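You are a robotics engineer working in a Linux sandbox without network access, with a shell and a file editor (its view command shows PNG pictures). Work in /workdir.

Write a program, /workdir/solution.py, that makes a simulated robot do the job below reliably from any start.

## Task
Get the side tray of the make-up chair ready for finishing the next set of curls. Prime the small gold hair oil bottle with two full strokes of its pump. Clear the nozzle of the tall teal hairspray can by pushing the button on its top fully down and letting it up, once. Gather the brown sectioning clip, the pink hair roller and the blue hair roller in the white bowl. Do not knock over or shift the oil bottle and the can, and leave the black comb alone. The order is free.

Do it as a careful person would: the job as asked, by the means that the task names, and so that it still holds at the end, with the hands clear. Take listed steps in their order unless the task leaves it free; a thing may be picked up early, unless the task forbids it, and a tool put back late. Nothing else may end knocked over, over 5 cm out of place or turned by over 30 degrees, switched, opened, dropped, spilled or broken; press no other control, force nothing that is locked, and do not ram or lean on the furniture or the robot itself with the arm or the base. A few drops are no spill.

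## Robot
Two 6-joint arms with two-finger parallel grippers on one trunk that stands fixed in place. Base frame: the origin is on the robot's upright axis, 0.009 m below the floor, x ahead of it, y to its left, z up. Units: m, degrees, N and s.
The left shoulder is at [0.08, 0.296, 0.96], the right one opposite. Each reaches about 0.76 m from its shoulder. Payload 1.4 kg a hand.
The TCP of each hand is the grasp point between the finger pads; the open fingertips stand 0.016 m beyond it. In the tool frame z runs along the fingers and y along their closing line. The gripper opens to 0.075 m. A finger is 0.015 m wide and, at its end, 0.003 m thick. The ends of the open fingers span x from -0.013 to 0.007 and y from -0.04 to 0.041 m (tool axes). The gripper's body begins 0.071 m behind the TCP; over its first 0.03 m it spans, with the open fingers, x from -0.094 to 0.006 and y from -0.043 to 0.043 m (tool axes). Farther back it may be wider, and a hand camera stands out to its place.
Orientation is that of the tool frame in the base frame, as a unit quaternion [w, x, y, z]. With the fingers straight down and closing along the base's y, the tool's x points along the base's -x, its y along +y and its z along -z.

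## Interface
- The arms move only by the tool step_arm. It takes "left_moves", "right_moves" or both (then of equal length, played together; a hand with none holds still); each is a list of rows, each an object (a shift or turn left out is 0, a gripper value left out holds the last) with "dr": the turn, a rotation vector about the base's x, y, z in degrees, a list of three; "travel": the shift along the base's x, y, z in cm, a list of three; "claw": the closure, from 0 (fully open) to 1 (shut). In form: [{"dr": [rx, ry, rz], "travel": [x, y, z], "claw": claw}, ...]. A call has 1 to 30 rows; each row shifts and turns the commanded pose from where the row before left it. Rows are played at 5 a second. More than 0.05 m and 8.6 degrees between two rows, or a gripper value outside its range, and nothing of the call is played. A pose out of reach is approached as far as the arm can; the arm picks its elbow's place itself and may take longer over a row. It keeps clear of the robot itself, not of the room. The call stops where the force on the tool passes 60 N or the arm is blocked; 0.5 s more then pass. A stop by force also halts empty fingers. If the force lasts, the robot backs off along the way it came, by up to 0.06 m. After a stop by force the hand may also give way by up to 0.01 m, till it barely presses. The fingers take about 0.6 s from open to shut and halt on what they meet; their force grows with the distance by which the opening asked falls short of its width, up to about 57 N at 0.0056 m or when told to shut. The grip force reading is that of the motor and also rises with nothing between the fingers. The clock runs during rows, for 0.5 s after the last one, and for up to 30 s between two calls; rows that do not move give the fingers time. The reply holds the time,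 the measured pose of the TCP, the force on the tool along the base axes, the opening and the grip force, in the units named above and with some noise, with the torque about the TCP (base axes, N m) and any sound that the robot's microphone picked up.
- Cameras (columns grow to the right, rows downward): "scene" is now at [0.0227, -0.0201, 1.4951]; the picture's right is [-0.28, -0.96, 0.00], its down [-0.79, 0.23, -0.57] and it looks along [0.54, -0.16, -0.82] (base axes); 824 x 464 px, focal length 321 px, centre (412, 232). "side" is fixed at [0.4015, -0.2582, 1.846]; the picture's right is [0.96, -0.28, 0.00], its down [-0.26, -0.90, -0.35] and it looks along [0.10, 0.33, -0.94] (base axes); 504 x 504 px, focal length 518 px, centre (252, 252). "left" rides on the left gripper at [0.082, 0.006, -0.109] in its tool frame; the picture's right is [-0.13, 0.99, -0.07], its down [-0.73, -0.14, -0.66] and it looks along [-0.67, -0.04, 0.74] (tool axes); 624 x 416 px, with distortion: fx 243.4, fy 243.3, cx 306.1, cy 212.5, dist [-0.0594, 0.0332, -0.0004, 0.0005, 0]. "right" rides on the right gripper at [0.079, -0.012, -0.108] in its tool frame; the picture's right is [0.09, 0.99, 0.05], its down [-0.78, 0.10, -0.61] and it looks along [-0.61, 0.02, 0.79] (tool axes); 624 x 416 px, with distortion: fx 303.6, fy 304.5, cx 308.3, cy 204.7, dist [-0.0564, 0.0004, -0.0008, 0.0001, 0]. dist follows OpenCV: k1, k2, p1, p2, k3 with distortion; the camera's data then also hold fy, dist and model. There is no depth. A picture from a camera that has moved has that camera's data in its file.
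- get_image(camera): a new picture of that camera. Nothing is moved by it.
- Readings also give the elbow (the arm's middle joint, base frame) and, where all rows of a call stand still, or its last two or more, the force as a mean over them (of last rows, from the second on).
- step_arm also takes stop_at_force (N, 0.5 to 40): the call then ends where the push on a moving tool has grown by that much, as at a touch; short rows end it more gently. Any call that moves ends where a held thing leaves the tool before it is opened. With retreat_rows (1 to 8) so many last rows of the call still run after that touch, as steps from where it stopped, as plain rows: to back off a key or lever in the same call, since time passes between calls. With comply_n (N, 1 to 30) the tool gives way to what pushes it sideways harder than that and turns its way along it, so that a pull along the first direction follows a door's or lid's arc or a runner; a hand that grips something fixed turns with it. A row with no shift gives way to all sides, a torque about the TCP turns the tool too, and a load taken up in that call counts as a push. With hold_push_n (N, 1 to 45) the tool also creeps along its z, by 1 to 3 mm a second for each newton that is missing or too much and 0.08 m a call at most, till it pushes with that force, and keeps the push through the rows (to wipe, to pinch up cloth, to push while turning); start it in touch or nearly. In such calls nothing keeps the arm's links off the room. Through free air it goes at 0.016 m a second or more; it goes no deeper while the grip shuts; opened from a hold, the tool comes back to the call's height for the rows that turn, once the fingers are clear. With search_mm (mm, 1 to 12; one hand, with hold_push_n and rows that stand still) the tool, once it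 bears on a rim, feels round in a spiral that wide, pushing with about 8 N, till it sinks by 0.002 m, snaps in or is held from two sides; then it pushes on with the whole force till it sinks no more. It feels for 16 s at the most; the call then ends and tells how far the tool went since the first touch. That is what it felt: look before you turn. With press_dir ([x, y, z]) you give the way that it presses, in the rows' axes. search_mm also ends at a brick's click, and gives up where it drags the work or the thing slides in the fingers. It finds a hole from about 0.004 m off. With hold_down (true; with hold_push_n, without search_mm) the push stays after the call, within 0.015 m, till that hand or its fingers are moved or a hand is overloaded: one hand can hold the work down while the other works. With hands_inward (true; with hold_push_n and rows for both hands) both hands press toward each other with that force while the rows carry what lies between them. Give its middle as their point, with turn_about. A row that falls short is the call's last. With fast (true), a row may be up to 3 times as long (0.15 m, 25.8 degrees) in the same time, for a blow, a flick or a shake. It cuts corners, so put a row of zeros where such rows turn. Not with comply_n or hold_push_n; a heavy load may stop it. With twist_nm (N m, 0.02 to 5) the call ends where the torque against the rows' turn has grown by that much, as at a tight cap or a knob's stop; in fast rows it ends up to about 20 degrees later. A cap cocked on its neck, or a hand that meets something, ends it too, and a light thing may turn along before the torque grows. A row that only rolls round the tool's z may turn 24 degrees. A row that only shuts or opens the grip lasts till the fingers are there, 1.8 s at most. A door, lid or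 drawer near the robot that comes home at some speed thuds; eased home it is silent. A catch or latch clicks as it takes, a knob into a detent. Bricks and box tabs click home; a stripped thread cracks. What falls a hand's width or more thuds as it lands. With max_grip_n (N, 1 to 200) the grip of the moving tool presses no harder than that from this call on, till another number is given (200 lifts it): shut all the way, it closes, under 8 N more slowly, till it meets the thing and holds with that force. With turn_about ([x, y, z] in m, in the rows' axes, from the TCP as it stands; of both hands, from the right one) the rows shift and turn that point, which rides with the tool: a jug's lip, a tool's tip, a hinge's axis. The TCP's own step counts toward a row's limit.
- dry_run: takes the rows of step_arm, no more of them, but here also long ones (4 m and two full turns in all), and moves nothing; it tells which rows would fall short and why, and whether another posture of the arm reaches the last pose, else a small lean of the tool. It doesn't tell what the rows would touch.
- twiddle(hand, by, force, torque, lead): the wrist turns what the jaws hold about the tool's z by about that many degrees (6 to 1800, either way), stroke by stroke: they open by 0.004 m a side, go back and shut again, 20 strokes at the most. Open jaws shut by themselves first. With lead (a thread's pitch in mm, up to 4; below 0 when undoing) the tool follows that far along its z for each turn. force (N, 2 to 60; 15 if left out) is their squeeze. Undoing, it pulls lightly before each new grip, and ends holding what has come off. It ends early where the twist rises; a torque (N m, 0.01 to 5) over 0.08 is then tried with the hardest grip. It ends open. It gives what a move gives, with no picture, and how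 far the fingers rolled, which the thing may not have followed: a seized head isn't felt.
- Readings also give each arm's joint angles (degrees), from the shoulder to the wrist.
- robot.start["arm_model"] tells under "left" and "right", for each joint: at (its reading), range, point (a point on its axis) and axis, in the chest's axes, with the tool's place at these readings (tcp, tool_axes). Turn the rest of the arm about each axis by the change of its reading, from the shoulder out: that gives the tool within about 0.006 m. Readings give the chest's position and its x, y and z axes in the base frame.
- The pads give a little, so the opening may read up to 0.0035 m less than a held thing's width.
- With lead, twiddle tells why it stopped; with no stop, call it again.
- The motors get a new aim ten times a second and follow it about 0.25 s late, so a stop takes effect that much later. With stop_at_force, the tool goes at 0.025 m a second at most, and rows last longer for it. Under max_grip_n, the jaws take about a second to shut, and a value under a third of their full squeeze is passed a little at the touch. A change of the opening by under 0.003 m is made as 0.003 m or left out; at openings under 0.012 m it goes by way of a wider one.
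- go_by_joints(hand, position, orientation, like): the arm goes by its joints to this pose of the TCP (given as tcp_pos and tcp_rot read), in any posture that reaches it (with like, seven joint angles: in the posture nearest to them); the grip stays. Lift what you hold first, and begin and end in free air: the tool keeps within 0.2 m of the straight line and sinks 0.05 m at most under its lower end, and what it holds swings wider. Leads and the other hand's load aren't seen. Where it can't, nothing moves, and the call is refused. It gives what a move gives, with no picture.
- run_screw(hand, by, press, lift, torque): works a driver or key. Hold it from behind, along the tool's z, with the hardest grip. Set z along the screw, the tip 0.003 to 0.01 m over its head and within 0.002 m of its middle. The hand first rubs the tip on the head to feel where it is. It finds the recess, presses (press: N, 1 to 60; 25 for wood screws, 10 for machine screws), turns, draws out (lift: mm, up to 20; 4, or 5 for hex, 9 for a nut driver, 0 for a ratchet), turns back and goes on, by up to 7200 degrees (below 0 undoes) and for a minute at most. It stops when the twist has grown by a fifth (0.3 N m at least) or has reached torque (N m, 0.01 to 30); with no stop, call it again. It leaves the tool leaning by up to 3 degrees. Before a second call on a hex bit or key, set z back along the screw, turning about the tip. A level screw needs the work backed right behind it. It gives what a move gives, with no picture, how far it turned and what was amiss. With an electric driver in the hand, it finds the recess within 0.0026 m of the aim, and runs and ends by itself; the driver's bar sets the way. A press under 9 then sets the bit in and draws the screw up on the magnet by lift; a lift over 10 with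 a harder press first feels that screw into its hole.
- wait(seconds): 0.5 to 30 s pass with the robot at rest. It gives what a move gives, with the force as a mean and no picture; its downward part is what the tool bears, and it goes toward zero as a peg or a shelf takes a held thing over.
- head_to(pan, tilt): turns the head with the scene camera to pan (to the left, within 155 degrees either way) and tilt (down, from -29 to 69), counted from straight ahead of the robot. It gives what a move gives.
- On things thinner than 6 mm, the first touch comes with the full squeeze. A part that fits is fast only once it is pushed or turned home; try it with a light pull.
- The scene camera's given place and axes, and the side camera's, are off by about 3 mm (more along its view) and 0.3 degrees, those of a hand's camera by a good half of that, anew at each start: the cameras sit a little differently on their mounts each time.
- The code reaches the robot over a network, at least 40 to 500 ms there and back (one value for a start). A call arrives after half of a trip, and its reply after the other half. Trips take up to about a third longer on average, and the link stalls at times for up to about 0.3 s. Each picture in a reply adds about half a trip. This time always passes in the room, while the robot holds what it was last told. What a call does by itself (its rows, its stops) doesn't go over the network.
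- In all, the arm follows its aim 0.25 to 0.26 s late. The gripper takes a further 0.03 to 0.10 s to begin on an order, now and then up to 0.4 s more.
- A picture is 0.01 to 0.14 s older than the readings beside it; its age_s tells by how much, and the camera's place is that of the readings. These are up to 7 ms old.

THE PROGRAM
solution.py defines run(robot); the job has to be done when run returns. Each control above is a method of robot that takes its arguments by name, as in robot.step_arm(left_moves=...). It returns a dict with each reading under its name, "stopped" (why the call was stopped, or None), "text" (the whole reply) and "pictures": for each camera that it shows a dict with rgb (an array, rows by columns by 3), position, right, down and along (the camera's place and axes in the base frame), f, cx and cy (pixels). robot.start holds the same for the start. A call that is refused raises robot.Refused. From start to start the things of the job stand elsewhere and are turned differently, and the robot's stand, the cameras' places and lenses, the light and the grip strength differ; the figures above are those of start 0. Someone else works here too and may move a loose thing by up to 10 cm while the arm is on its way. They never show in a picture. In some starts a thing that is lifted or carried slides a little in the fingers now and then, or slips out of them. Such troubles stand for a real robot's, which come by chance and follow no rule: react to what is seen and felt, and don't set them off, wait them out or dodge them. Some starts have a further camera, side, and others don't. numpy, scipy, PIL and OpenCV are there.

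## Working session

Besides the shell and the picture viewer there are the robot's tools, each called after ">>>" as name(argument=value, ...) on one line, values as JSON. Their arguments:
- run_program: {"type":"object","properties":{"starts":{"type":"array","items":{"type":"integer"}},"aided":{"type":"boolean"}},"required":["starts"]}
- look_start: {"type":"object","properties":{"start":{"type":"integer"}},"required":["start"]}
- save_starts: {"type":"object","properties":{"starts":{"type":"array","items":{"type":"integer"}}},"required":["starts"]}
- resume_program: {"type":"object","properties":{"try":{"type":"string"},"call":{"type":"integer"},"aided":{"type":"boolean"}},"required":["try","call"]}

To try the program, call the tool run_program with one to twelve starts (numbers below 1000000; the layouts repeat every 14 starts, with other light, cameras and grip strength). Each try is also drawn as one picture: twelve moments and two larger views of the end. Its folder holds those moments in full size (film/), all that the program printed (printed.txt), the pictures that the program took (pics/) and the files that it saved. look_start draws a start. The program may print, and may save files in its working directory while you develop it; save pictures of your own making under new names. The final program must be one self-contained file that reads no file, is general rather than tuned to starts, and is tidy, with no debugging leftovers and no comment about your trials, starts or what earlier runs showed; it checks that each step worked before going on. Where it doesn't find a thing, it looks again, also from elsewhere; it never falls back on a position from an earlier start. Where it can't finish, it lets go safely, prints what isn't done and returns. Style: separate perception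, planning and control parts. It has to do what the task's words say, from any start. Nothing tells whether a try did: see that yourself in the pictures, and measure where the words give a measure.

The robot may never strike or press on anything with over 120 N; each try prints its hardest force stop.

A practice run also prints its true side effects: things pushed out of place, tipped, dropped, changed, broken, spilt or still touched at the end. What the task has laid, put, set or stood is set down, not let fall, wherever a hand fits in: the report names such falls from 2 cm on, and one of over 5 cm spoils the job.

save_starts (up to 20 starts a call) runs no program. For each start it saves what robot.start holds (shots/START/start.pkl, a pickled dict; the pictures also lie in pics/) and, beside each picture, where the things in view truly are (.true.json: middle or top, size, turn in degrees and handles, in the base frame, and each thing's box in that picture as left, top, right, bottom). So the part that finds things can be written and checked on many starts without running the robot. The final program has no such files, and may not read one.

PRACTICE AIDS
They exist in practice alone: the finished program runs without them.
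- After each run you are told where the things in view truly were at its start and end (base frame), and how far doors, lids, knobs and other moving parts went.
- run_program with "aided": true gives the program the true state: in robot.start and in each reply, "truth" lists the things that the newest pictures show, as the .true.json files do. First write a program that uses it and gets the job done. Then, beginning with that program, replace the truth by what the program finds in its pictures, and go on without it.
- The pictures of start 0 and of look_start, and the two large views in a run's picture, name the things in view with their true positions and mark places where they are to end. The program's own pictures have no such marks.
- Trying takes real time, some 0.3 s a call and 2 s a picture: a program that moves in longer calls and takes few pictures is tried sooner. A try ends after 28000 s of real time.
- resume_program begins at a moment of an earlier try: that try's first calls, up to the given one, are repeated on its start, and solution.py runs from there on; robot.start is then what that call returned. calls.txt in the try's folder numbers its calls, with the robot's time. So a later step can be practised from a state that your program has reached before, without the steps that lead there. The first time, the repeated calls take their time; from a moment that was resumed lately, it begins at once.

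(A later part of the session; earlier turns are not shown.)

```bash
cd /workdir && cat src/40_control.py
```

```text
# ======================================================================================
# Control
# ======================================================================================

GRIP_FORCE = 14.0
ROWS_PER_CALL = 30
MOST_TRIM = 2.2 * DEG
SWAY = np.array([0.7, 3, -4.8, 2.2, 1.2, 1.2]) * DEG    # beyond the friction, yet the TCP stays


def tool_steps(side, path):
    """The tool's shifts and turns from each posture of a path to the next."""
    poses = pose_at(side, path)
    return (np.diff(poses.position, axis=0),
            rotation_vector(poses.rotation[1:] @ inverse(poses.rotation[:-1])))


def row_shares(side, path, longest_shift, longest_turn):
    """How many rows each step of a path takes."""
    shifts, turns = tool_steps(side, path)
    return np.maximum(norm(shifts) / longest_shift, norm(turns) / longest_turn)


class Arm:
    """Moves one arm. Poses are true ones, as its camera has located the hand."""

    def __init__(self, robot, side):
        self.robot, self.side = robot, side
        self.read(robot.start)
        self.aim = self.joints
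        self.trim = np.zeros(6)     # what has to be added to an aim to overcome the friction
        self.held = None
        self.eye = HandEye(side, self.joints, self.opening,
                           robot.start["pictures"].get(side) or self.picture())

    def read(self, reply):
        """Takes a reply's readings. What the joints' rounding lost is made up from the TCP's."""
        side = self.side
        joints = (np.delete(reply[f"{side}_joint angles"], 2) - (0, 0, 0, 0, 90, 0)) * DEG
        if side == "left":
            joints *= (-1, 1, 1, 1, -1, -1)
        rotation = Rotation.from_quat(np.roll(reply[f"{side}_tcp_rot"], -1)).as_matrix()
        self.joints = joints_near(side, joints, Pose(np.array(reply[f"{side}_tcp_pos"]), rotation))
        self.opening = reply[f"{side}_grip_width"]

    @property
    def flex(self):
        return FLEX * (self.aim - self.joints)

    @property
    def pose(self):
        return self.eye.true_pose(self.joints - self.flex)

    def picture(self):
        return self.robot.get_image(camera=self.side)["pictures"][self.side]

    def view(self):
        view = View(self.picture())
        self.joints = joints_near(self.side, self.joints, self.eye.read_pose(view))
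        return self.eye.take(view, self.joints - self.flex, self.opening, load_balls(self.held))

    def send(self, aims, opening=None):
        """One call that goes through these joint aims; gives why it was stopped, if it was."""
        rows = [{"travel": (100 * shift).round(5).tolist(), "dr": (twist / DEG).round(5).tolist()}
                for shift, twist in zip(*tool_steps(self.side, np.vstack([self.aim, aims])))]
        if opening is not None:
            rows[0]["claw"] = float(np.clip(1 - opening / FULL_OPENING, 0, 1))
        reply = self.robot.step_arm(**{f"{self.side}_moves": rows}, max_grip_n=GRIP_FORCE)
        self.read(reply)
        self.aim = self.joints if reply["stopped"] else aims[-1]
        return reply["stopped"]

    def play(self, aims, opening=None, still=2):
        """Goes through the joint aims, one for each row, and stays for some rows."""
        aims = np.vstack([*aims, *[aims[-1]] * still])
        for first in range(0, len(aims), ROWS_PER_CALL):
            stopped = self.send(aims[first:first + ROWS_PER_CALL], opening)
            if stopped:
                self.trim = np.zeros(6)
                self.send(self.line_to(self.pose.shifted(0.05 * UP)))
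                self.find_aim()
                raise Trouble(stopped)

    def find_aim(self):
        """Sways both ways in free air: midway between the rests lies what the joints aim at."""
        centre, readings = self.aim, []
        for sway in (SWAY, -SWAY):
            self.send(centre + np.outer([0.3, 0.7, 1, 1, 0.7, 0.4, 0.1, 0, 0, 0], sway))
            readings.append(self.joints)
        self.aim = np.mean(readings, 0)

    def follow(self, path, pace, opening=None):
        """Eases along a path of joint aims; pace is the longest shift in a row."""
        marks = np.append(0, np.cumsum(row_shares(self.side, path, pace, 7.5 * DEG) + 1e-9))
        time = np.linspace(0, 1, int(1.5 * marks[-1]) + 3)[1:]
        places = marks[-1] * time ** 2 * (3 - 2 * time)
        self.play(np.column_stack([np.interp(places, marks, joint) for joint in path.T]), opening)

    def travel(self, path, opening=None):
        self.trim = np.zeros(6)
        self.follow(np.vstack([self.aim, path[1:]]), 0.025 if self.held else 0.04, opening)

    def line_to(self, pose):
        """The joint aims along a straight line to a nearby pose."""
        begin = self.eye.true_pose(self.aim - self.trim)
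        shares = np.linspace(0.1, 1, 10)[:, None]
        path = self.eye.joints_for(Pose(
            begin.position + shares * (pose.position - begin.position),
            Rotation.from_rotvec(shares * turn_between(begin, pose)).as_matrix() @ begin.rotation))
        return np.clip(path + self.trim, JOINT_LOW - JOINT_RESERVE, JOINT_HIGH + JOINT_RESERVE)

    def slide(self, pose, pace=0.012):
        self.follow(np.vstack([self.aim, self.line_to(pose)]), pace)

    def settle(self, pose, tolerance=0.0015, corrections=4):
        """Slides to a pose and makes up for what the soft joints fall short by."""
        self.slide(pose)
        for _ in range(corrections):
            if norm(pose.position - self.pose.position) < tolerance:
                return
            lack = self.eye.joints_for(pose) - self.joints + self.flex
            self.trim = np.clip(self.trim + lack, -MOST_TRIM, MOST_TRIM)
            self.slide(pose)

    def relax(self):
        """Aims the joints where they are, so that their friction holds back no push."""
        self.trim = np.zeros(6)
        self.play([self.joints])

    def lift(self, height):
        pose, self.trim = self.pose, np.zeros(6)
        self.slide(pose.shifted(height * UP), pace=0.015)

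    def set_opening(self, opening):
        self.play([self.aim], opening, still=3)


class Push:
    """Pushes straight down with a chosen force on what lies just under the fingertips.

    The joints are springs, so each is aimed beyond its place in step with its lever. The push
    then has no sideways part that would tip a bottle. The shoulder alone, which moves the hand
    plumb, follows what gives way; it is aimed farther by what its friction takes.
    """

    SHOULDER = np.eye(6)[1]
    PACE = 0.016

    def __init__(self, arm, contact):
        self.arm = arm
        joints = arm.joints + arm.eye.error[:6]
        self.per_newton = (1 + FLEX) * trail_per_newton(arm.side, joints, contact)
        self.per_metre = self.SHOULDER / -levers(arm.side, joints, contact)[1, 2]
        self.most_lasting, self.most_passing = push_limits(arm.side, joints, contact)
        self.friction = np.zeros(6)
        self.touch, self.level = arm.joints, arm.pose.position[2]
        self.states = [(0.0, 0.0)]      # force and depth below the touch, for each step made

    def nod(self, height):
        """Brings the hand to a height by the shoulder; gives what the friction took."""
        arm = self.arm
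        way = np.sign(arm.pose.position[2] - height)
        aim = arm.aim + (arm.joints + way * 0.3 * DEG - arm.aim) * self.SHOULDER
        for _ in range(8):
            aim = aim + (arm.pose.position[2] - height) * self.per_metre
            arm.play(np.linspace(arm.aim, aim, 4)[1:])
            if way * (arm.pose.position[2] - height) < 0.0012:
                break
        return way * np.clip(way * (arm.aim - arm.joints), 0, 1.6 * DEG) * self.SHOULDER

    def touch_down(self, gap):
        self.level = self.arm.pose.position[2] - gap
        self.friction = self.nod(self.level + 0.001)
        self.touch = self.arm.joints

    def aims_for(self, states, friction):
        return self.touch + np.array(states) @ (self.per_newton, self.per_metre) + friction

    def rise_to(self, force, depth):
        """Pushes harder, expecting the fingers to end at about this depth."""
        self.states.append((force, depth))
        goal = self.aims_for((force, depth), self.friction)
        self.arm.follow(np.linspace(self.arm.aim, goal, 4), self.PACE)

    def bear_down(self, force, depth):
        """Gives one firmer push and eases off in the same call; gives the force reached."""
        arm, (force_now, depth_now) = self.arm, self.states[-1]
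        calm = force < 0.94 * self.most_passing
        one_newton = np.array([arm.aim, arm.aim + self.per_newton])
        step = (0.5 if calm else 1) / row_shares(arm.side, one_newton, 0.046, 8.3 * DEG)[0]
        top = min(force, self.most_passing + 0.8 * step)
        forces = np.concatenate([np.arange(top, force_now, -step)[::-1], [top] * (2 if calm else 0),
                                 np.arange(top, 0.85 * force_now, -step) - step])
        depths = np.interp(forces, (force_now, force), (depth_now, depth))
        arm.play(self.aims_for(np.column_stack([forces, depths]), self.friction))
        return top

    def let_up(self, gap):
        """Goes back through the states of the push, and lifts off."""
        arm = self.arm
        if len(self.states) > 1 and norm(arm.aim - arm.joints) > 3 * DEG:
            aims = self.aims_for(self.states[-2::-1], -self.friction)
            arm.follow(np.vstack([arm.aim, aims]), self.PACE)
        if arm.pose.position[2] < self.level + gap:
            self.nod(self.level + gap)
        arm.trim = np.clip(arm.aim - arm.joints, -MOST_TRIM, MOST_TRIM)
```

```bash
cd /workdir && cat src/50_task.py
```

```text
# ======================================================================================
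# Task
# ======================================================================================

ATTEMPTS = 6
HOVER = 0.009           # gap over a plunger at which the fingers are lined up with it
STIFFEST_SPRING = 4000  # N per m, of a plunger
HARD_STOP = 7000        # N per m from which on a plunger counts as lying on its stop
HEAD_LOOKS = ((-15, 50), (10, 55), (-40, 55), (-15, 65), (-15, 35))     # pan and tilt, degrees


class Job:
    def __init__(self, robot):
        self.robot = robot
        self.arms = {side: Arm(robot, side) for side in ARM_BASES}
        self.scene = None
        self.resting = set()
        self.strokes = {PUMP: [], BUTTON: []}       # for each stroke made, whether it was full
        self.origin = None                          # the tool's pose at the last grasp

    # ---------------------------------------------------------------- looking

    def head_view(self, picture=None):
        view = View(picture or self.robot.get_image(camera="scene")["pictures"]["scene"])
        for arm in self.arms.values():
            view.cover_balls(*arm.eye.balls(arm.joints, arm.opening))
        return view

    def find_scene(self):
        view = self.head_view(self.robot.start["pictures"].get("scene"))
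        tray = find_tray(view)
        for pan, tilt in HEAD_LOOKS:
            if tray is None:
                self.robot.head_to(pan=pan, tilt=tilt)
                view = self.head_view()
                tray = find_tray(view)
        if tray is None:
            raise Trouble("the tray was not found")
        self.scene = Scene(tray)
        self.scene.search(view, BULKY)

    def look(self, arm, sought=None):
        """Updates the hand's and the things' places from a new picture; gives the kinds seen."""
        view = arm.view()
        seen = arm.eye.learn(view, self.scene)
        if arm.eye.located:
            view = view.placed(*arm.eye.camera())
            if sought is CLIP and CLIP in seen and not self.scene.in_bowl(CLIP):
                self.scene.reconsider(view, CLIP)
            seen |= self.scene.search(view, STANDING + LOOSE if sought is CLIP else BULKY)
        if self.scene.missing.intersection(STANDING):
            self.scene.search(self.head_view(), BULKY)
        return seen

    def look_at(self, arm, kind):
        if kind not in self.look(arm, kind):
            self.scene.lose(kind)
            raise Trouble(f"the {kind.name} is not where it was")
        return self.scene.things[kind]

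    def look_over(self, along, sought=None, sides=tuple(ARM_BASES)):
        """Looks down on the tray at a place along its length."""
        spot = self.scene.tray.to_base(along * EX[None])[0]
        plan = self.choose(lambda planner: planner.overview(spot), sides)
        self.look(self.go_to(plan), sought)

    def find(self, kind):
        """Looks for a missing thing from several places, beginning where it was last."""
        scene, last = self.scene, self.scene.things.get(kind)
        first = np.clip(scene.tray.to_own(last.position)[0], -0.14, 0.08) if last else -0.1
        for along in (first, -0.03, -0.16, 0.1):
            if kind in scene.missing:
                self.attempt(self.look_over, along, kind)
        if kind in scene.missing and kind in BULKY:
            self.rest_arms()
            scene.search(self.head_view(), BULKY)
        if kind in scene.missing:
            if kind not in scene.hunches:
                raise Trouble(f"the {kind.name} was not found")
            scene.note(scene.hunches.pop(kind)[1])

    def locate_hand(self, side):
        for along in (-0.06, 0.0, -0.12, 0.06):
            if not self.arms[side].eye.located:
                self.attempt(self.look_over, along, None, [side])
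        if not self.arms[side].eye.located:
            raise Trouble(f"the {side} hand's camera does not make out the tray")

    # ---------------------------------------------------------------- getting there

    def planner(self, side, at_once=False):
        """Unless the move follows at once, the other arm will have been drawn back."""
        arm = self.arms[side]
        other = next(other for other in self.arms.values() if other is not arm)
        rods = arm_rods(other.side, other.joints) if other.side in self.resting or at_once else []
        return Planner(self.scene, arm.eye, arm.joints, rods)

    def choose(self, make_plan, sides, tries=0):
        """The best plan. With each try that was made, it keeps closer to where the arms are."""
        planners = [self.planner(side) for side in sides]
        for planner in planners:
            planner.reluctance += 0.6 * tries
        plan = min(map(make_plan, planners),
                   key=lambda plan: plan.cost + 0.4 * (plan.side in self.resting))
        if plan.cost >= HOPELESS:
            raise Trouble("no hand can get there")
        return plan

    def travel(self, plan):
        arm = self.arms[plan.side]
        path = self.planner(plan.side, at_once=True).path(
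            plan.lookout, max(plan.opening, arm.opening), load_balls(arm.held))
        arm.travel(path, None if arm.held else plan.opening)

    def rest_arms(self, but=None):
        for side, arm in self.arms.items():
            if side != but and side not in self.resting:
                self.travel(self.planner(side, at_once=True).rest(arm.opening))
                self.resting.add(side)

    def go_to(self, plan):
        self.rest_arms(but=plan.side)
        self.resting.discard(plan.side)
        self.travel(plan)
        return self.arms[plan.side]

    def approach(self, kind, make_plan, sides=tuple(ARM_BASES)):
        """Goes to a plan's lookout and plans anew, till the look from there bears the plan out."""
        arm = None
        for tries in range(ATTEMPTS):
            self.find(kind)
            plan = self.choose(make_plan, sides, tries if arm else 0)
            if arm is self.arms[plan.side] and (
                    norm(plan.lookout.position - arm.pose.position) < 0.025
                    and norm(turn_between(arm.pose, plan.lookout)) < 0.2):
                return arm, plan
            if not self.arms[plan.side].eye.located:
                self.locate_hand(plan.side)
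                continue
            arm = self.go_to(plan)
            if kind not in self.look(arm, kind):
                self.scene.lose(kind)
        raise Trouble(f"the hand did not get a steady view of the {kind.name}")

    def line_up(self, arm, kind, wanted_pose, tolerance):
        """Looks and corrects till the hand is at the pose that the thing's place calls for."""
        def miss():
            offset = arm.pose.position - wanted_pose(thing).position
            return max(norm(offset[:2]), 0.2 * offset[2], -0.7 * offset[2])

        first = thing = self.scene.things[kind]
        for _ in range(5):
            if miss() >= tolerance:
                arm.settle(wanted_pose(thing), 0.7 * tolerance)
            thing = self.look_at(arm, kind)
            if norm(thing.position - first.position) > 0.015 or abs(thing.yaw - first.yaw) > 0.3:
                raise Trouble(f"the {kind.name} has moved")
            if miss() < tolerance:
                break
        if miss() > 2 * tolerance:
            raise Trouble(f"the hand could not be lined up with the {kind.name}")
        return thing

    # ---------------------------------------------------------------- pressing

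    def work(self, plunger):
        """Makes the strokes that a plunger still lacks."""
        arm, plan = self.approach(plunger.kind, lambda planner: planner.press(plunger))
        if arm.opening > 0.002:
            arm.set_opening(0.0)
        rotation = plan.target.rotation

        def over(thing, height):
            return Pose(plunger.top_of(thing) + height * UP - rotation @ plan.contact, rotation)

        self.line_up(arm, plunger.kind, lambda seen: over(seen, 0.022), 0.004)
        while len(self.strokes[plunger]) < plunger.strokes:
            self.line_up(arm, plunger.kind, lambda seen: over(seen, HOVER), 0.002)
            self.stroke(arm, plunger, plan.contact)
        arm.lift(0.015)
        arm.slide(plan.lookout)

    def stroke(self, arm, plunger, contact):
        """Pushes harder step by step, watching the plunger, till it is down; then lets it up."""
        def offset(thing):
            return arm.pose.to_base(contact[None])[0] - plunger.top_of(thing)

        def measure(tolerance):
            seen = offset(self.look_at(arm, plunger.kind))
            travels.append(-seen[2])
            if norm(seen[:2]) > tolerance:
                raise Trouble(f"the fingers are off the middle of the {plunger.name}")

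        arm.relax()
        push = Push(arm, contact)
        limit = min(plunger.most_force, push.most_lasting)
        forces = np.linspace(0, limit, int(limit / plunger.force_step + 1.7))[1:]
        travels, full = [0.0], False
        try:
            push.touch_down(offset(self.scene.things[plunger.kind])[2])
            measure(0.0045)
            touch = travels[-1]
            for force in forces:
                push.rise_to(force, 0.65 * travels[-1] + 0.35 * plunger.stroke - touch)
                measure(0.007)
                full = (travels[-2] > 0.55 * plunger.stroke
                        and travels[-1] - travels[-2] < forces[0] / HARD_STOP)
                if full:
                    return
            needed = limit + STIFFEST_SPRING * max(plunger.stroke - travels[-1], 0)
            travels.append(plunger.stroke)
            reached = push.bear_down(min(needed + 4, plunger.most_force + 1), plunger.stroke - touch)
            full = reached > min(needed, plunger.most_force) - 1
        finally:
            if max(travels) > 0.6 * plunger.stroke:
                self.strokes[plunger].append(full)
            push.let_up(HOVER)

    # ---------------------------------------------------------------- gathering

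    def check_grip(self, arm):
        kind = arm.held.kind
        if not 0.5 * kind.width < arm.opening < kind.width + 0.008:
            raise Trouble(f"the {kind.name} is not between the fingers")

    def pick(self, kind):
        arm, plan = self.approach(kind, lambda planner: planner.grasp(kind))
        planned = self.scene.things[kind]
        way_up = unit(plan.lookout.position - plan.target.position)
        hover = plan.target.shifted((1.7 * kind.lift + 0.01) * way_up)
        thing = self.line_up(arm, kind, lambda seen: following(hover, planned, seen), 0.004)
        arm.settle(following(plan.target, planned, thing), corrections=2)
        self.origin = arm.pose
        arm.held = hold(self.scene.things.pop(kind), arm.pose)
        arm.set_opening(0.0)
        self.check_grip(arm)
        arm.slide(arm.pose.shifted(LOOKOUT * way_up))
        self.check_grip(arm)
        return arm

    def set_down(self, arm, target):
        """Lowers the held thing in steps, till it is at the target or bears on something."""
        kind = arm.held.kind
        for height in (0.024, 0.012, 0.0):
            if arm.pose.position[2] > target.position[2] + height:
                arm.slide(target.shifted(height * UP))
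            if arm.pose.position[2] > target.position[2] + height + 0.011:
                break
        else:
            arm.settle(target, 0.003, corrections=1)
        if arm.opening < 0.5 * kind.width:
            raise Trouble(f"the {kind.name} has slipped out")
        pose = arm.pose.carrying(arm.held.pose)
        arm.set_opening(kind.width + 0.009)
        arm.held = None
        self.scene.note(Thing(kind, pose.position, bearing(pose.rotation[:, 0])))
        self.scene.lose(kind)
        arm.lift(LOOKOUT)

    def gather(self, kind):
        self.find(BOWL)
        self.find(kind)
        if self.scene.in_bowl(kind):
            return
        arm = self.pick(kind)
        _, plan = self.approach(BOWL, lambda planner: planner.placing(arm.held), [arm.side])
        self.check_grip(arm)
        arm.settle(plan.lookout.shifted(-0.012 * UP), 0.003, corrections=2)
        self.set_down(arm, plan.target)
        self.look(arm, kind)
        self.find(kind)
        if not self.scene.in_bowl(kind):
            raise Trouble(f"the {kind.name} did not stay in the bowl")

    # ---------------------------------------------------------------- the whole job

    def recover(self):
        """After trouble: puts a held thing back where it lay and raises the hands."""
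        for side, arm in self.arms.items():
            if arm.held and arm.opening < 0.5 * arm.held.kind.width:
                self.scene.lose(arm.held.kind)
                arm.held = None
            if arm.held:
                if norm((arm.pose.position - self.origin.position)[:2]) > 0.02:
                    above = self.origin.shifted(CARRY_HEIGHT * UP)
                    self.travel(Plan(0, side, self.origin, above, arm.opening))
                self.set_down(arm, self.origin)
            elif side not in self.resting:
                arm.lift(max(0.03, self.scene.tray.position[2] + CARRY_HEIGHT - arm.pose.position[2]))

    def attempt(self, step, *arguments):
        """Runs a step; tells whether it went well."""
        try:
            step(*arguments)
        except (Trouble, self.robot.Refused) as trouble:
            print(f"{step.__name__}: {trouble}")
            return False
        return True

    def persist(self, step, *arguments):
        for _ in range(ATTEMPTS):
            if self.attempt(step, *arguments):
                return
            self.attempt(self.recover)

    def undone(self):
        lacks = [f"the {plunger.name} got {sum(made)} of {plunger.strokes} sure full strokes"
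                 for plunger, made in self.strokes.items() if sum(made) < plunger.strokes]
        return lacks + [f"the {kind.name} is not in the bowl" for kind in LOOSE
                        if not self.scene or kind in self.scene.missing
                        or not self.scene.in_bowl(kind)]

    def do(self):
        if not self.attempt(self.find_scene):
            return
        for plunger in (PUMP, BUTTON):
            self.persist(self.work, plunger)
        for kind in LOOSE:
            self.persist(self.gather, kind)
        self.attempt(self.look_over, -0.03)
        for kind in LOOSE:
            self.persist(self.gather, kind)
        self.persist(self.rest_arms)


def run(robot):
    job = Job(robot)
    job.do()
    lacks = job.undone()
    print("Not done: " + "; ".join(lacks) if lacks else "The tray is ready.")
```

```bash
cd /workdir && cat src/25_scene.py; cat exp/dev.py; cat dv.sh pv.sh; cat ed.py
```

```text
class Scene:
    """Where the tray and the things on it were last seen, and how surely.

    A thing is missing if it has not been found yet or is no longer seen where it was.
    """

    def __init__(self, tray):
        self.tray = tray
        self.things, self.doubts = {}, {TRAY: spread(*[1e-5] * 5)}
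        self.missing = set(STANDING + LOOSE)
        self.bars = dict.fromkeys(self.missing, SURE_SCORE)     # the score that ends a search
        self.hunches = {}                   # the best match below that, as its score and the thing

    def others(self, *kinds):
        return [thing for kind, thing in self.things.items() if kind not in kinds]

    def bowl_holds(self, thing):
        if thing is None or thing.kind not in LOOSE or BOWL not in self.things:
            return False
        offset = thing.position - self.things[BOWL].position
        return norm(offset[:2]) < 0.045 and offset[2] < BOWL_HEIGHTS[-1] + 0.005

    def in_bowl(self, kind):
        return self.bowl_holds(self.things.get(kind))

    def note(self, thing):
        """Enters a thing that was newly found or put down. A bowl takes its contents along."""
        if thing.kind is BOWL:
            for kind in list(filter(self.in_bowl, LOOSE)):
                shift = thing.position - self.things[BOWL].position
                self.things[kind] = self.things[kind].changed(np.append(shift, (0, 0)))
        self.things[thing.kind] = thing
        height_doubt = 0.005 if self.in_bowl(thing.kind) else 1e-5
        self.doubts[thing.kind] = spread(0.004, 0.004, height_doubt, 0.12, 0.015)
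        self.missing.discard(thing.kind)

    def lose(self, kind):
        """Marks a thing as missing. It may have been mistaken, so the next search is stricter."""
        if kind not in self.missing:
            self.missing.add(kind)
            self.hunches.pop(kind, None)
            self.bars[kind] = min(self.bars[kind] + 0.06, 0.8)

    def search(self, view, kinds):
        """Looks in a picture for those of the kinds that are missing; gives the ones found."""
        view.balance(self.tray)
        wanted = [kind for kind in kinds if kind in self.missing]
        for kind in wanted:
            thing, score = search_tray(view, kind, self.tray, self.others(*self.missing))
            expected = self.in_bowl(kind) and self.bowl_holds(thing)
            if score >= (SEEN_SCORE if expected else self.bars[kind]):
                self.note(thing)
            elif score > self.hunches.get(kind, [HUNCH_SCORE])[0]:
                self.hunches[kind] = score, thing
        return set(wanted) - self.missing

    def reconsider(self, view, kind):
        """Searches a close view around a thing, which from afar may be matched end for end."""
        view.balance(self.tray)
        old, others = self.things[kind], self.others(kind, *self.missing)
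        thing, score = search_tray(view, kind, self.tray, others, near=old.position)
        if score > max(SEEN_SCORE, match_score(view, old, others) + 0.04):
            self.note(thing)

    def confirm(self, view, fitted, doubts):
        """Takes over the fitted things that the picture bears out; gives their kinds."""
        view.balance(self.tray)
        seen = set()
        for thing, doubt in zip(fitted, doubts):
            score, share = edge_score(view, thing, fitted, slack=2)
            if self.in_bowl(thing.kind) or thing.kind in self.missing:
                score = match_score(view, thing, fitted, slack=2)
            if score >= SEEN_SCORE:
                self.things[thing.kind] = thing
                self.doubts[thing.kind] = doubt + spread(0.0015, 0.0015, 0, 0.04, 0)
                self.missing.discard(thing.kind)
                seen.add(thing.kind)
            elif share > 0.5 and score < 0.9 * SEEN_SCORE:
                self.lose(thing.kind)
        return seen


class HandEye:
    """Learns from a hand's pictures how far the hand is from where its joints read.

    The error is an offset of each of the six joints and a shift of the whole arm.
    """

    def __init__(self, side, joints, opening, picture):
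        self.side, self.joints = side, joints
        self.error = np.zeros(9)
        # The joints' offsets are of some degrees, yet the TCP is off by far less than that implies.
        arms = levers(side, self.joints, np.zeros(3))
        offsets = np.linalg.inv(np.eye(6) / (3 * DEG) ** 2 + arms @ arms.T / 0.009 ** 2)
        self.covariance = block_diag(offsets, spread(0.004, 0.004, 0.006))
        self.located = False
        view = View(picture)
        self.given_mount = pose_at(side, joints).inverted().carrying(Pose(view.eye, view.axes))
        self.mount = self.fitted_mount(view, opening)

    def fitted_mount(self, view, opening):
        """The camera's place on the hand, shifted till the fingers show where they should."""
        lines = [along_lines(edge, 0.003) for edge in both_fingers(FINGER_EDGE, opening)]
        fingers = Thing(Kind("fingers", Wire(*map(np.vstack, zip(*lines)))), np.zeros(3))
        fit = fit_outlines(lambda shift: (view.placed(*self.given_mount.shifted(shift)), [fingers]),
                           spread(0.0015, 0.0015, 0.0015), (3, 2, 1.4, 1))
        return self.given_mount.shifted(fit.values)

    def true_pose(self, joints, change=0.0):
        error = self.error + change
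        return pose_at(self.side, joints + error[..., :6]).shifted(error[..., 6:])

    def joints_for(self, pose):
        """The joint readings at which the hand truly has this pose."""
        return joints_at(self.side, pose.shifted(-self.error[6:])) - self.error[:6]

    def balls(self, joints, opening, load=NO_LOAD):
        centres, radii = arm_balls(self.side, joints + self.error[:6], opening, load)
        return centres + self.error[6:], radii

    def camera(self, change=0.0):
        return self.true_pose(self.joints, change).carrying(self.mount)

    def read_pose(self, view):
        """The hand's pose as the joints read it when a picture was taken."""
        return Pose(view.eye, view.axes).carrying(self.given_mount.inverted())

    def take(self, view, joints, opening, load):
        """A new view placed where the camera is thought to be, with hand and load covered."""
        play = np.array([0.3, 0.2, 0.2, 0.3, 0.3, 0.3]) * DEG
        self.covariance[:6, :6] += spread(*(play + 0.035 * np.abs(joints - self.joints)))
        self.joints = joints
        view = view.placed(*self.mount)
        for hull in (*both_fingers(FINGER_HULL, opening), PALM_HULL):
            view.cover_hull(hull)
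        view.cover_balls(load[:, :3], load[:, 3] + 0.003)
        return view.placed(*self.camera())

    def likely_changes(self, view, things):
        """A coarse random search for changes of the error that lay the outlines on edges."""
        points, ahead = [], []
        for thing in things:
            own, tangents, visible = thing.kind.shape.outline(thing.to_own(view.eye))
            visible = visible & ~screened(view, thing.to_base(own), thing, things)
            points.append(thing.to_base(own[visible]))
            ahead.append(thing.to_base((own + 1e-4 * tangents)[visible]))
        points, ahead = np.vstack(points), np.vstack(ahead)
        centred = view.placed(np.zeros(3), np.eye(3))
        random = np.random.default_rng(0)
        best = np.zeros((1, 9))
        for count, size, slack in ((400, 1.2, 4), (400, 0.4, 2)) if self.located else (
                (5000, 1.1, 7), (2000, 0.3, 4), (1500, 0.12, 2)):
            changes = best[np.arange(count) % len(best)]
            changes = changes + size * random.multivariate_normal(np.zeros(9), self.covariance, count)
            cameras = self.camera(changes)
            pixels, normals = centred.project_lines(cameras.to_own(points), cameras.to_own(ahead))
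            scores = dot(view.edge_at(pixels, normals, slack) - 0.3, view.shows(pixels))
            scores -= 0.5 * dot(changes @ np.linalg.inv(self.covariance), changes)
            best = changes[np.argsort(-scores)[:count // 50]]
        return best[:1]

    def learn(self, view, scene):
        """Fits the hand and the known things to a view at once; gives the kinds seen."""
        things = [*scene.things.values(), scene.tray]

        def arrange(values):
            return (view.placed(*self.camera(values[:9])),
                    [thing.changed(c) for thing, c in zip(things, values[9:].reshape(-1, 5))])

        doubt = block_diag(self.covariance, *(scene.doubts[thing.kind] for thing in things))
        firsts = [None] + [np.pad(change, (0, len(doubt) - 9))
                           for change in self.likely_changes(view, things)]
        fit = max((fit_outlines(arrange, doubt, (3.5, 2.5, 1.7, 1.2, 1), first) for first in firsts),
                  key=lambda result: result.support)
        fitted_view, fitted = arrange(fit.values)
        scores = [edge_score(fitted_view, thing, fitted, slack=2)[0] for thing in fitted]
        if sum(score >= SEEN_SCORE for score in scores) < (1 if self.located else 3):
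            return set()
        self.error, self.covariance = self.error + fit.values[:9], fit.covariance[:9, :9]
        self.located = True
        doubts = [fit.covariance[i:i + 5, i:i + 5] for i in range(9, len(doubt), 5)]
        return scene.confirm(fitted_view, fitted[:-1], doubts)




# ---- development wrapper
import pickle, time
np.set_printoptions(suppress=True,linewidth=250)
LOG=[];_run=run;_print=print;TXT=[]
def print(*a): TXT.append(' '.join(map(str,a)))
class Rec:
    def __init__(s,r): s.r=r; s.start=r.start; s.Refused=r.Refused; LOG.append(('start',{},r.start)); s.last=dict(r.start); s.T={t['name']:t for t in r.start.get('truth',[])}
    def __getattr__(s,n):
        f=getattr(s.r,n)
        def g(**k):
            o=f(**k); LOG.append((n,k,o)); s.last.update(o); s.T.update({t['name']:t for t in o.get('truth',[])})
            return o
        return g
SHORT={CAN:'can',BOTTLE:'bot',BOWL:'bowl',BLUE_ROLLER:'blue',PINK_ROLLER:'pink',CLIP:'clip',TRAY:'tray'}
TN={CAN:'teal hairspray button',BOTTLE:'hair oil bottle',BOWL:'tint bowl',BLUE_ROLLER:'medium hair roller',PINK_ROLLER:'small hair roller',CLIP:'sectioning clip'}
def overlay(view,things,name):
    im=view.rgb[:,:,::-1].astype(np.uint8).copy()
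    cv2.drawContours(im,cv2.findContours(view.covered,cv2.RETR_LIST,1)[0],-1,(0,0,255))
    for t in things:
        _,px,_,_,sh=traced(view,t,things)
        for p in px[sh]: cv2.circle(im,tuple(np.rint(p*8).astype(int).tolist()),6,(0,255,0),-1,cv2.LINE_AA,3)
    cv2.putText(im,name,(5,18),0,.6,(0,255,255),2);cv2.imwrite(f'o_{name}.jpg',im)
def wrap(cls,name,after):
    f=getattr(cls,name)
    def g(*a,**k):
        t=time.process_time();o=f(*a,**k);after(o,time.process_time()-t,*a,**k);return o
    g.__name__=name;setattr(cls,name,g)
def _learn(o,dt,eye,view,scene):
    v=view.placed(*eye.camera());ts=[*scene.things.values(),scene.tray]
    print(f'  #{len(LOG)-1} look {eye.side[0]} t={REC.last["clock"]:.0f} err',(eye.error[:6]/DEG).round(1),(eye.error[6:]*1000).round(),' '.join('%s %.2f/%.1f'%(SHORT[t.kind],*edge_score(v,t,ts,2)) for t in ts if edge_score(v,t,ts,2)[1]>.1),'miss',[SHORT[k] for k in scene.missing],f'{dt:.1f}s')
    overlay(v,ts,f'{len(LOG)-1:03d}')
wrap(HandEye,'learn',_learn)
STATES=[];_l2=HandEye.learn
def _dump(eye,scene): return dict(eye={k:(tuple(v) if isinstance(v,Pose) else copy.copy(v)) for k,v in vars(eye).items()},things={SHORT[t.kind]:(t.position,t.yaw,t.scale,scene.doubts[t.kind]) for t in [*scene.things.values(),scene.tray]},missing=[SHORT[k] for k in scene.missing])
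def _l3(eye,view,scene):
    b=_dump(eye,scene);o=_l2(eye,view,scene);STATES.append((len(LOG)-1,np.packbits(view.covered),b,_dump(eye,scene)));return o
HandEye.learn=_l3
_st=search_tray
def search_tray(view,kind,*a,**k):
    t=time.process_time();o=_st(view,kind,*a,**k);tr=REC.T.get(TN[kind])
    if o[0] is not None: print(f'  search {SHORT[kind]} {o[1]:.2f} at',o[0].position.round(3),f'{o[0].yaw/DEG:.0f}','true',tr and (tr['centre'],tr.get('yaw')),f'{time.process_time()-t:.1f}s');return o
def _choose(p,dt,job,*a):
    pl=job.planner(p.side);R=p.target.rotation
    print(f'plan {p.side} cost {p.cost:.2f} at',p.target.position.round(3),f'tilt {np.arccos(-R[2,2].clip(-1,1))/DEG:.0f} q',(pl.eye.joints_for(p.target)/DEG).round(),f'{dt:.1f}s')
wrap(Job,'choose',_choose)
wrap(Arm,'settle',lambda o,dt,arm,pose,*a,**k:print(f'   #{len(LOG)-1} settle',((arm.pose.position-pose.position)*1000).round(1),'trim',(arm.trim/DEG).round(1),'F',REC.last.get(arm.side+'_mean force')))
wrap(Arm,'set_opening',lambda o,dt,arm,w:print(f'   #{len(LOG)-1} opening {w:.3f} ->',arm.opening,REC.last[arm.side+'_finger_force'],arm.held and REC.T.get(TN[arm.held.kind],{}).get('centre')))
def _push(o,dt,p,f,*a):
    print(f'   #{len(LOG)-1} push {f:.1f}{"*%.2f"%o if o else ""}/{p.most_lasting:.0f},{p.most_passing:.0f} F',REC.last.get(p.arm.side+'_mean force'),'lag',((p.arm.aim-p.arm.joints)/DEG).round(1),[(REC.T[n]['now'],REC.T[n]['handles'][0]) for n in ['oil pump' if p.arm.pose.position[2]<.97 else 'teal hairspray button'] if n in REC.T])
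wrap(Push,'touch_down',_push);wrap(Push,'let_up',_push);wrap(Push,'rise_to',_push);wrap(Push,'bear_down',_push)
wrap(Push,'nod',lambda o,dt,p,d:print(f'   #{len(LOG)-1} nod {(p.arm.pose.position[2]-d)*1000:.1f} {o[1]/DEG:.2f}'))
_fa=Arm.find_aim
def _fa2(a):
    b=a.aim;_fa(a);print(f'   #{len(LOG)-1} find_aim',((a.aim-b)/DEG).round(1),((pose_at(a.side,a.aim).position-pose_at(a.side,b).position)*1000).round(1),'fric',((a.aim-a.joints)/DEG).round(1))
Arm.find_aim=_fa2
ONLY=None
if ONLY=='press': Job.gather=lambda s,k:None
if ONLY=='gather': Job.work=lambda s,p:s.strokes[p].extend([True]*p.strokes)
def _at(th,dt,job,arm,kind):
    if kind in (CAN,BOTTLE):
        off=arm.pose.to_base((FINGER_TIP*(1,-np.sign(arm.pose.rotation[2,1]),1))[None])[0]-th.to_base((PUMP if kind is BOTTLE else BUTTON).top*UP[None])[0]
        print('     tip',(off@turn(UP,bearing(arm.pose.rotation[:,2]))*1000).round(1),f'scale {th.scale:.3f}')
wrap(Job,'look_at',_at)
def run(robot):
    global REC
    REC=Rec(robot)
    try: _run(REC)
    finally:
        pickle.dump(STATES,open('states.pkl','wb'));pickle.dump(LOG,open('log.pkl','wb'));open('dev.txt','w').write('\n'.join(TXT)+'\n')
        _print('\n'.join(t[:160] for t in TXT if not t.startswith((' ','plan'))))
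#!/bin/bash
# dv.sh run from to
sed -n "${2:-1},${3:-9999}p" /workdir/runs/$1/dev.txt | sed -E 's/ +/ /g; s/ [0-9.]+s$//; s/ miss \[\]//; s/ trim \[[^]]*\]//; s/\[ /[/g' | cut -c1-200
#!/bin/bash
for r in "$@"; do echo "== $r"; grep -E "push|tip|^[a-oq-z]" /workdir/runs/$r/dev.txt | sed -E 's/ +/ /g; s/\[ /[/g; s/ scale.*//' | awk '/push/{printf "\n%s",$0;next}{printf " |%s",$0}' | cut -c1-220; echo; done
def sub(f,a,b):
    p='/workdir/'+f;s=open(p).read();assert s.count(a)==1,(f,s.count(a),a[:60]);open(p,'w').write(s.replace(a,b))
def between(f,a,b,new):
    p='/workdir/'+f;s=open(p).read();assert s.count(a)==1,(f,s.count(a),a);i=s.index(a);j=s.index(b,i+1) if b else len(s);open(p,'w').write(s[:i]+new+s[j:])
H,S,A,V,SC,P,C,T=['src/'+x for x in '00_head.py 10_shapes.py 12_arm_model.py 20_vision.py 25_scene.py 30_planning.py 40_control.py 50_task.py'.split()]
```

```bash
cd /workdir && ls runs | tail -12; cat runs/028_start36/printed.txt | cut -c1-250 | head -40; echo; cat runs/028_start38/printed.txt | cut -c1-250| head -20
```

```text
027_start25
027_start27
028_start28
028_start29
028_start31
028_start32
028_start33
028_start34
028_start35
028_start36
028_start37
028_start38
work: stopped in row 6 (right hand): the arm was blocked (hand on something outside); the commanded pose is now the measured one
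work: the hand could not be lined up with the gold hair oil bottle
work: the hand did not get a steady view of the gold hair oil bottle
work: the hand did not get a steady view of the teal hairspray can
work: the hand could not be lined up with the teal hairspray can
work: the hand could not be lined up with the teal hairspray can
work: the hand could not be lined up with the teal hairspray can
work: the hand could not be lined up with the teal hairspray can
work: the hand could not be lined up with the teal hairspray can
gather: the hand could not be lined up with the blue hair roller
gather: the hand could not be lined up with the blue hair roller
gather: the hand could not be lined up with the blue hair roller
gather: the hand could not be lined up with the blue hair roller
gather: the hand could not be lined up with the blue hair roller
gather: the hand could not be lined up with the blue hair roller
gather: the hand could not be lined up with the pink hair roller
gather: the hand could not be lined up with the pink hair roller
gather: the hand could not be lined up with the pink hair roller
gather: the hand could not be lined up with the pink hair roller
gather: the hand could not be lined up with the pink hair roller
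gather: the hand could not be lined up with the pink hair roller
gather: the hand could not be lined up with the blue hair roller
gather: the hand could not be lined up with the blue hair roller
gather: the hand could not be lined up with the blue hair roller
gather: the hand could not be lined up with the blue hair roller
gather: the hand could not be lined up with the blue hair roller
gather: the hand could not be lined up with the blue hair roller
gather: the hand could not be lined up with the pink hair roller
gather: the hand could not be lined up with the pink hair roller
Not done: the oil pump got 1 of 2 sure full strokes; the hairspray button got 0 of 1 sure full strokes; the blue hair roller is not in the bowl

work: the gold hair oil bottle has moved
work: the hand could not be lined up with the gold hair oil bottle
work: the hand did not get a steady view of the gold hair oil bottle
work: the hand did not get a steady view of the gold hair oil bottle
work: the hand did not get a steady view of the gold hair oil bottle
work: the hand did not get a steady view of the gold hair oil bottle
work: the hand did not get a steady view of the teal hairspray can
work: the hand did not get a steady view of the teal hairspray can
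work: the hand did not get a steady view of the teal hairspray can
work: the hand did not get a steady view of the teal hairspray can
work: the hand did not get a steady view of the teal hairspray can
work: the hand did not get a steady view of the teal hairspray can
gather: the hand could not be lined up with the blue hair roller
gather: the hand did not get a steady view of the blue hair roller
gather: the hand could not be lined up with the blue hair roller
gather: the hand could not be lined up with the blue hair roller
gather: the hand could not be lined up with the blue hair roller
gather: the hand could not be lined up with the blue hair roller
gather: the hand could not be lined up with the pink hair roller
gather: the hand could not be lined up with the pink hair roller
```

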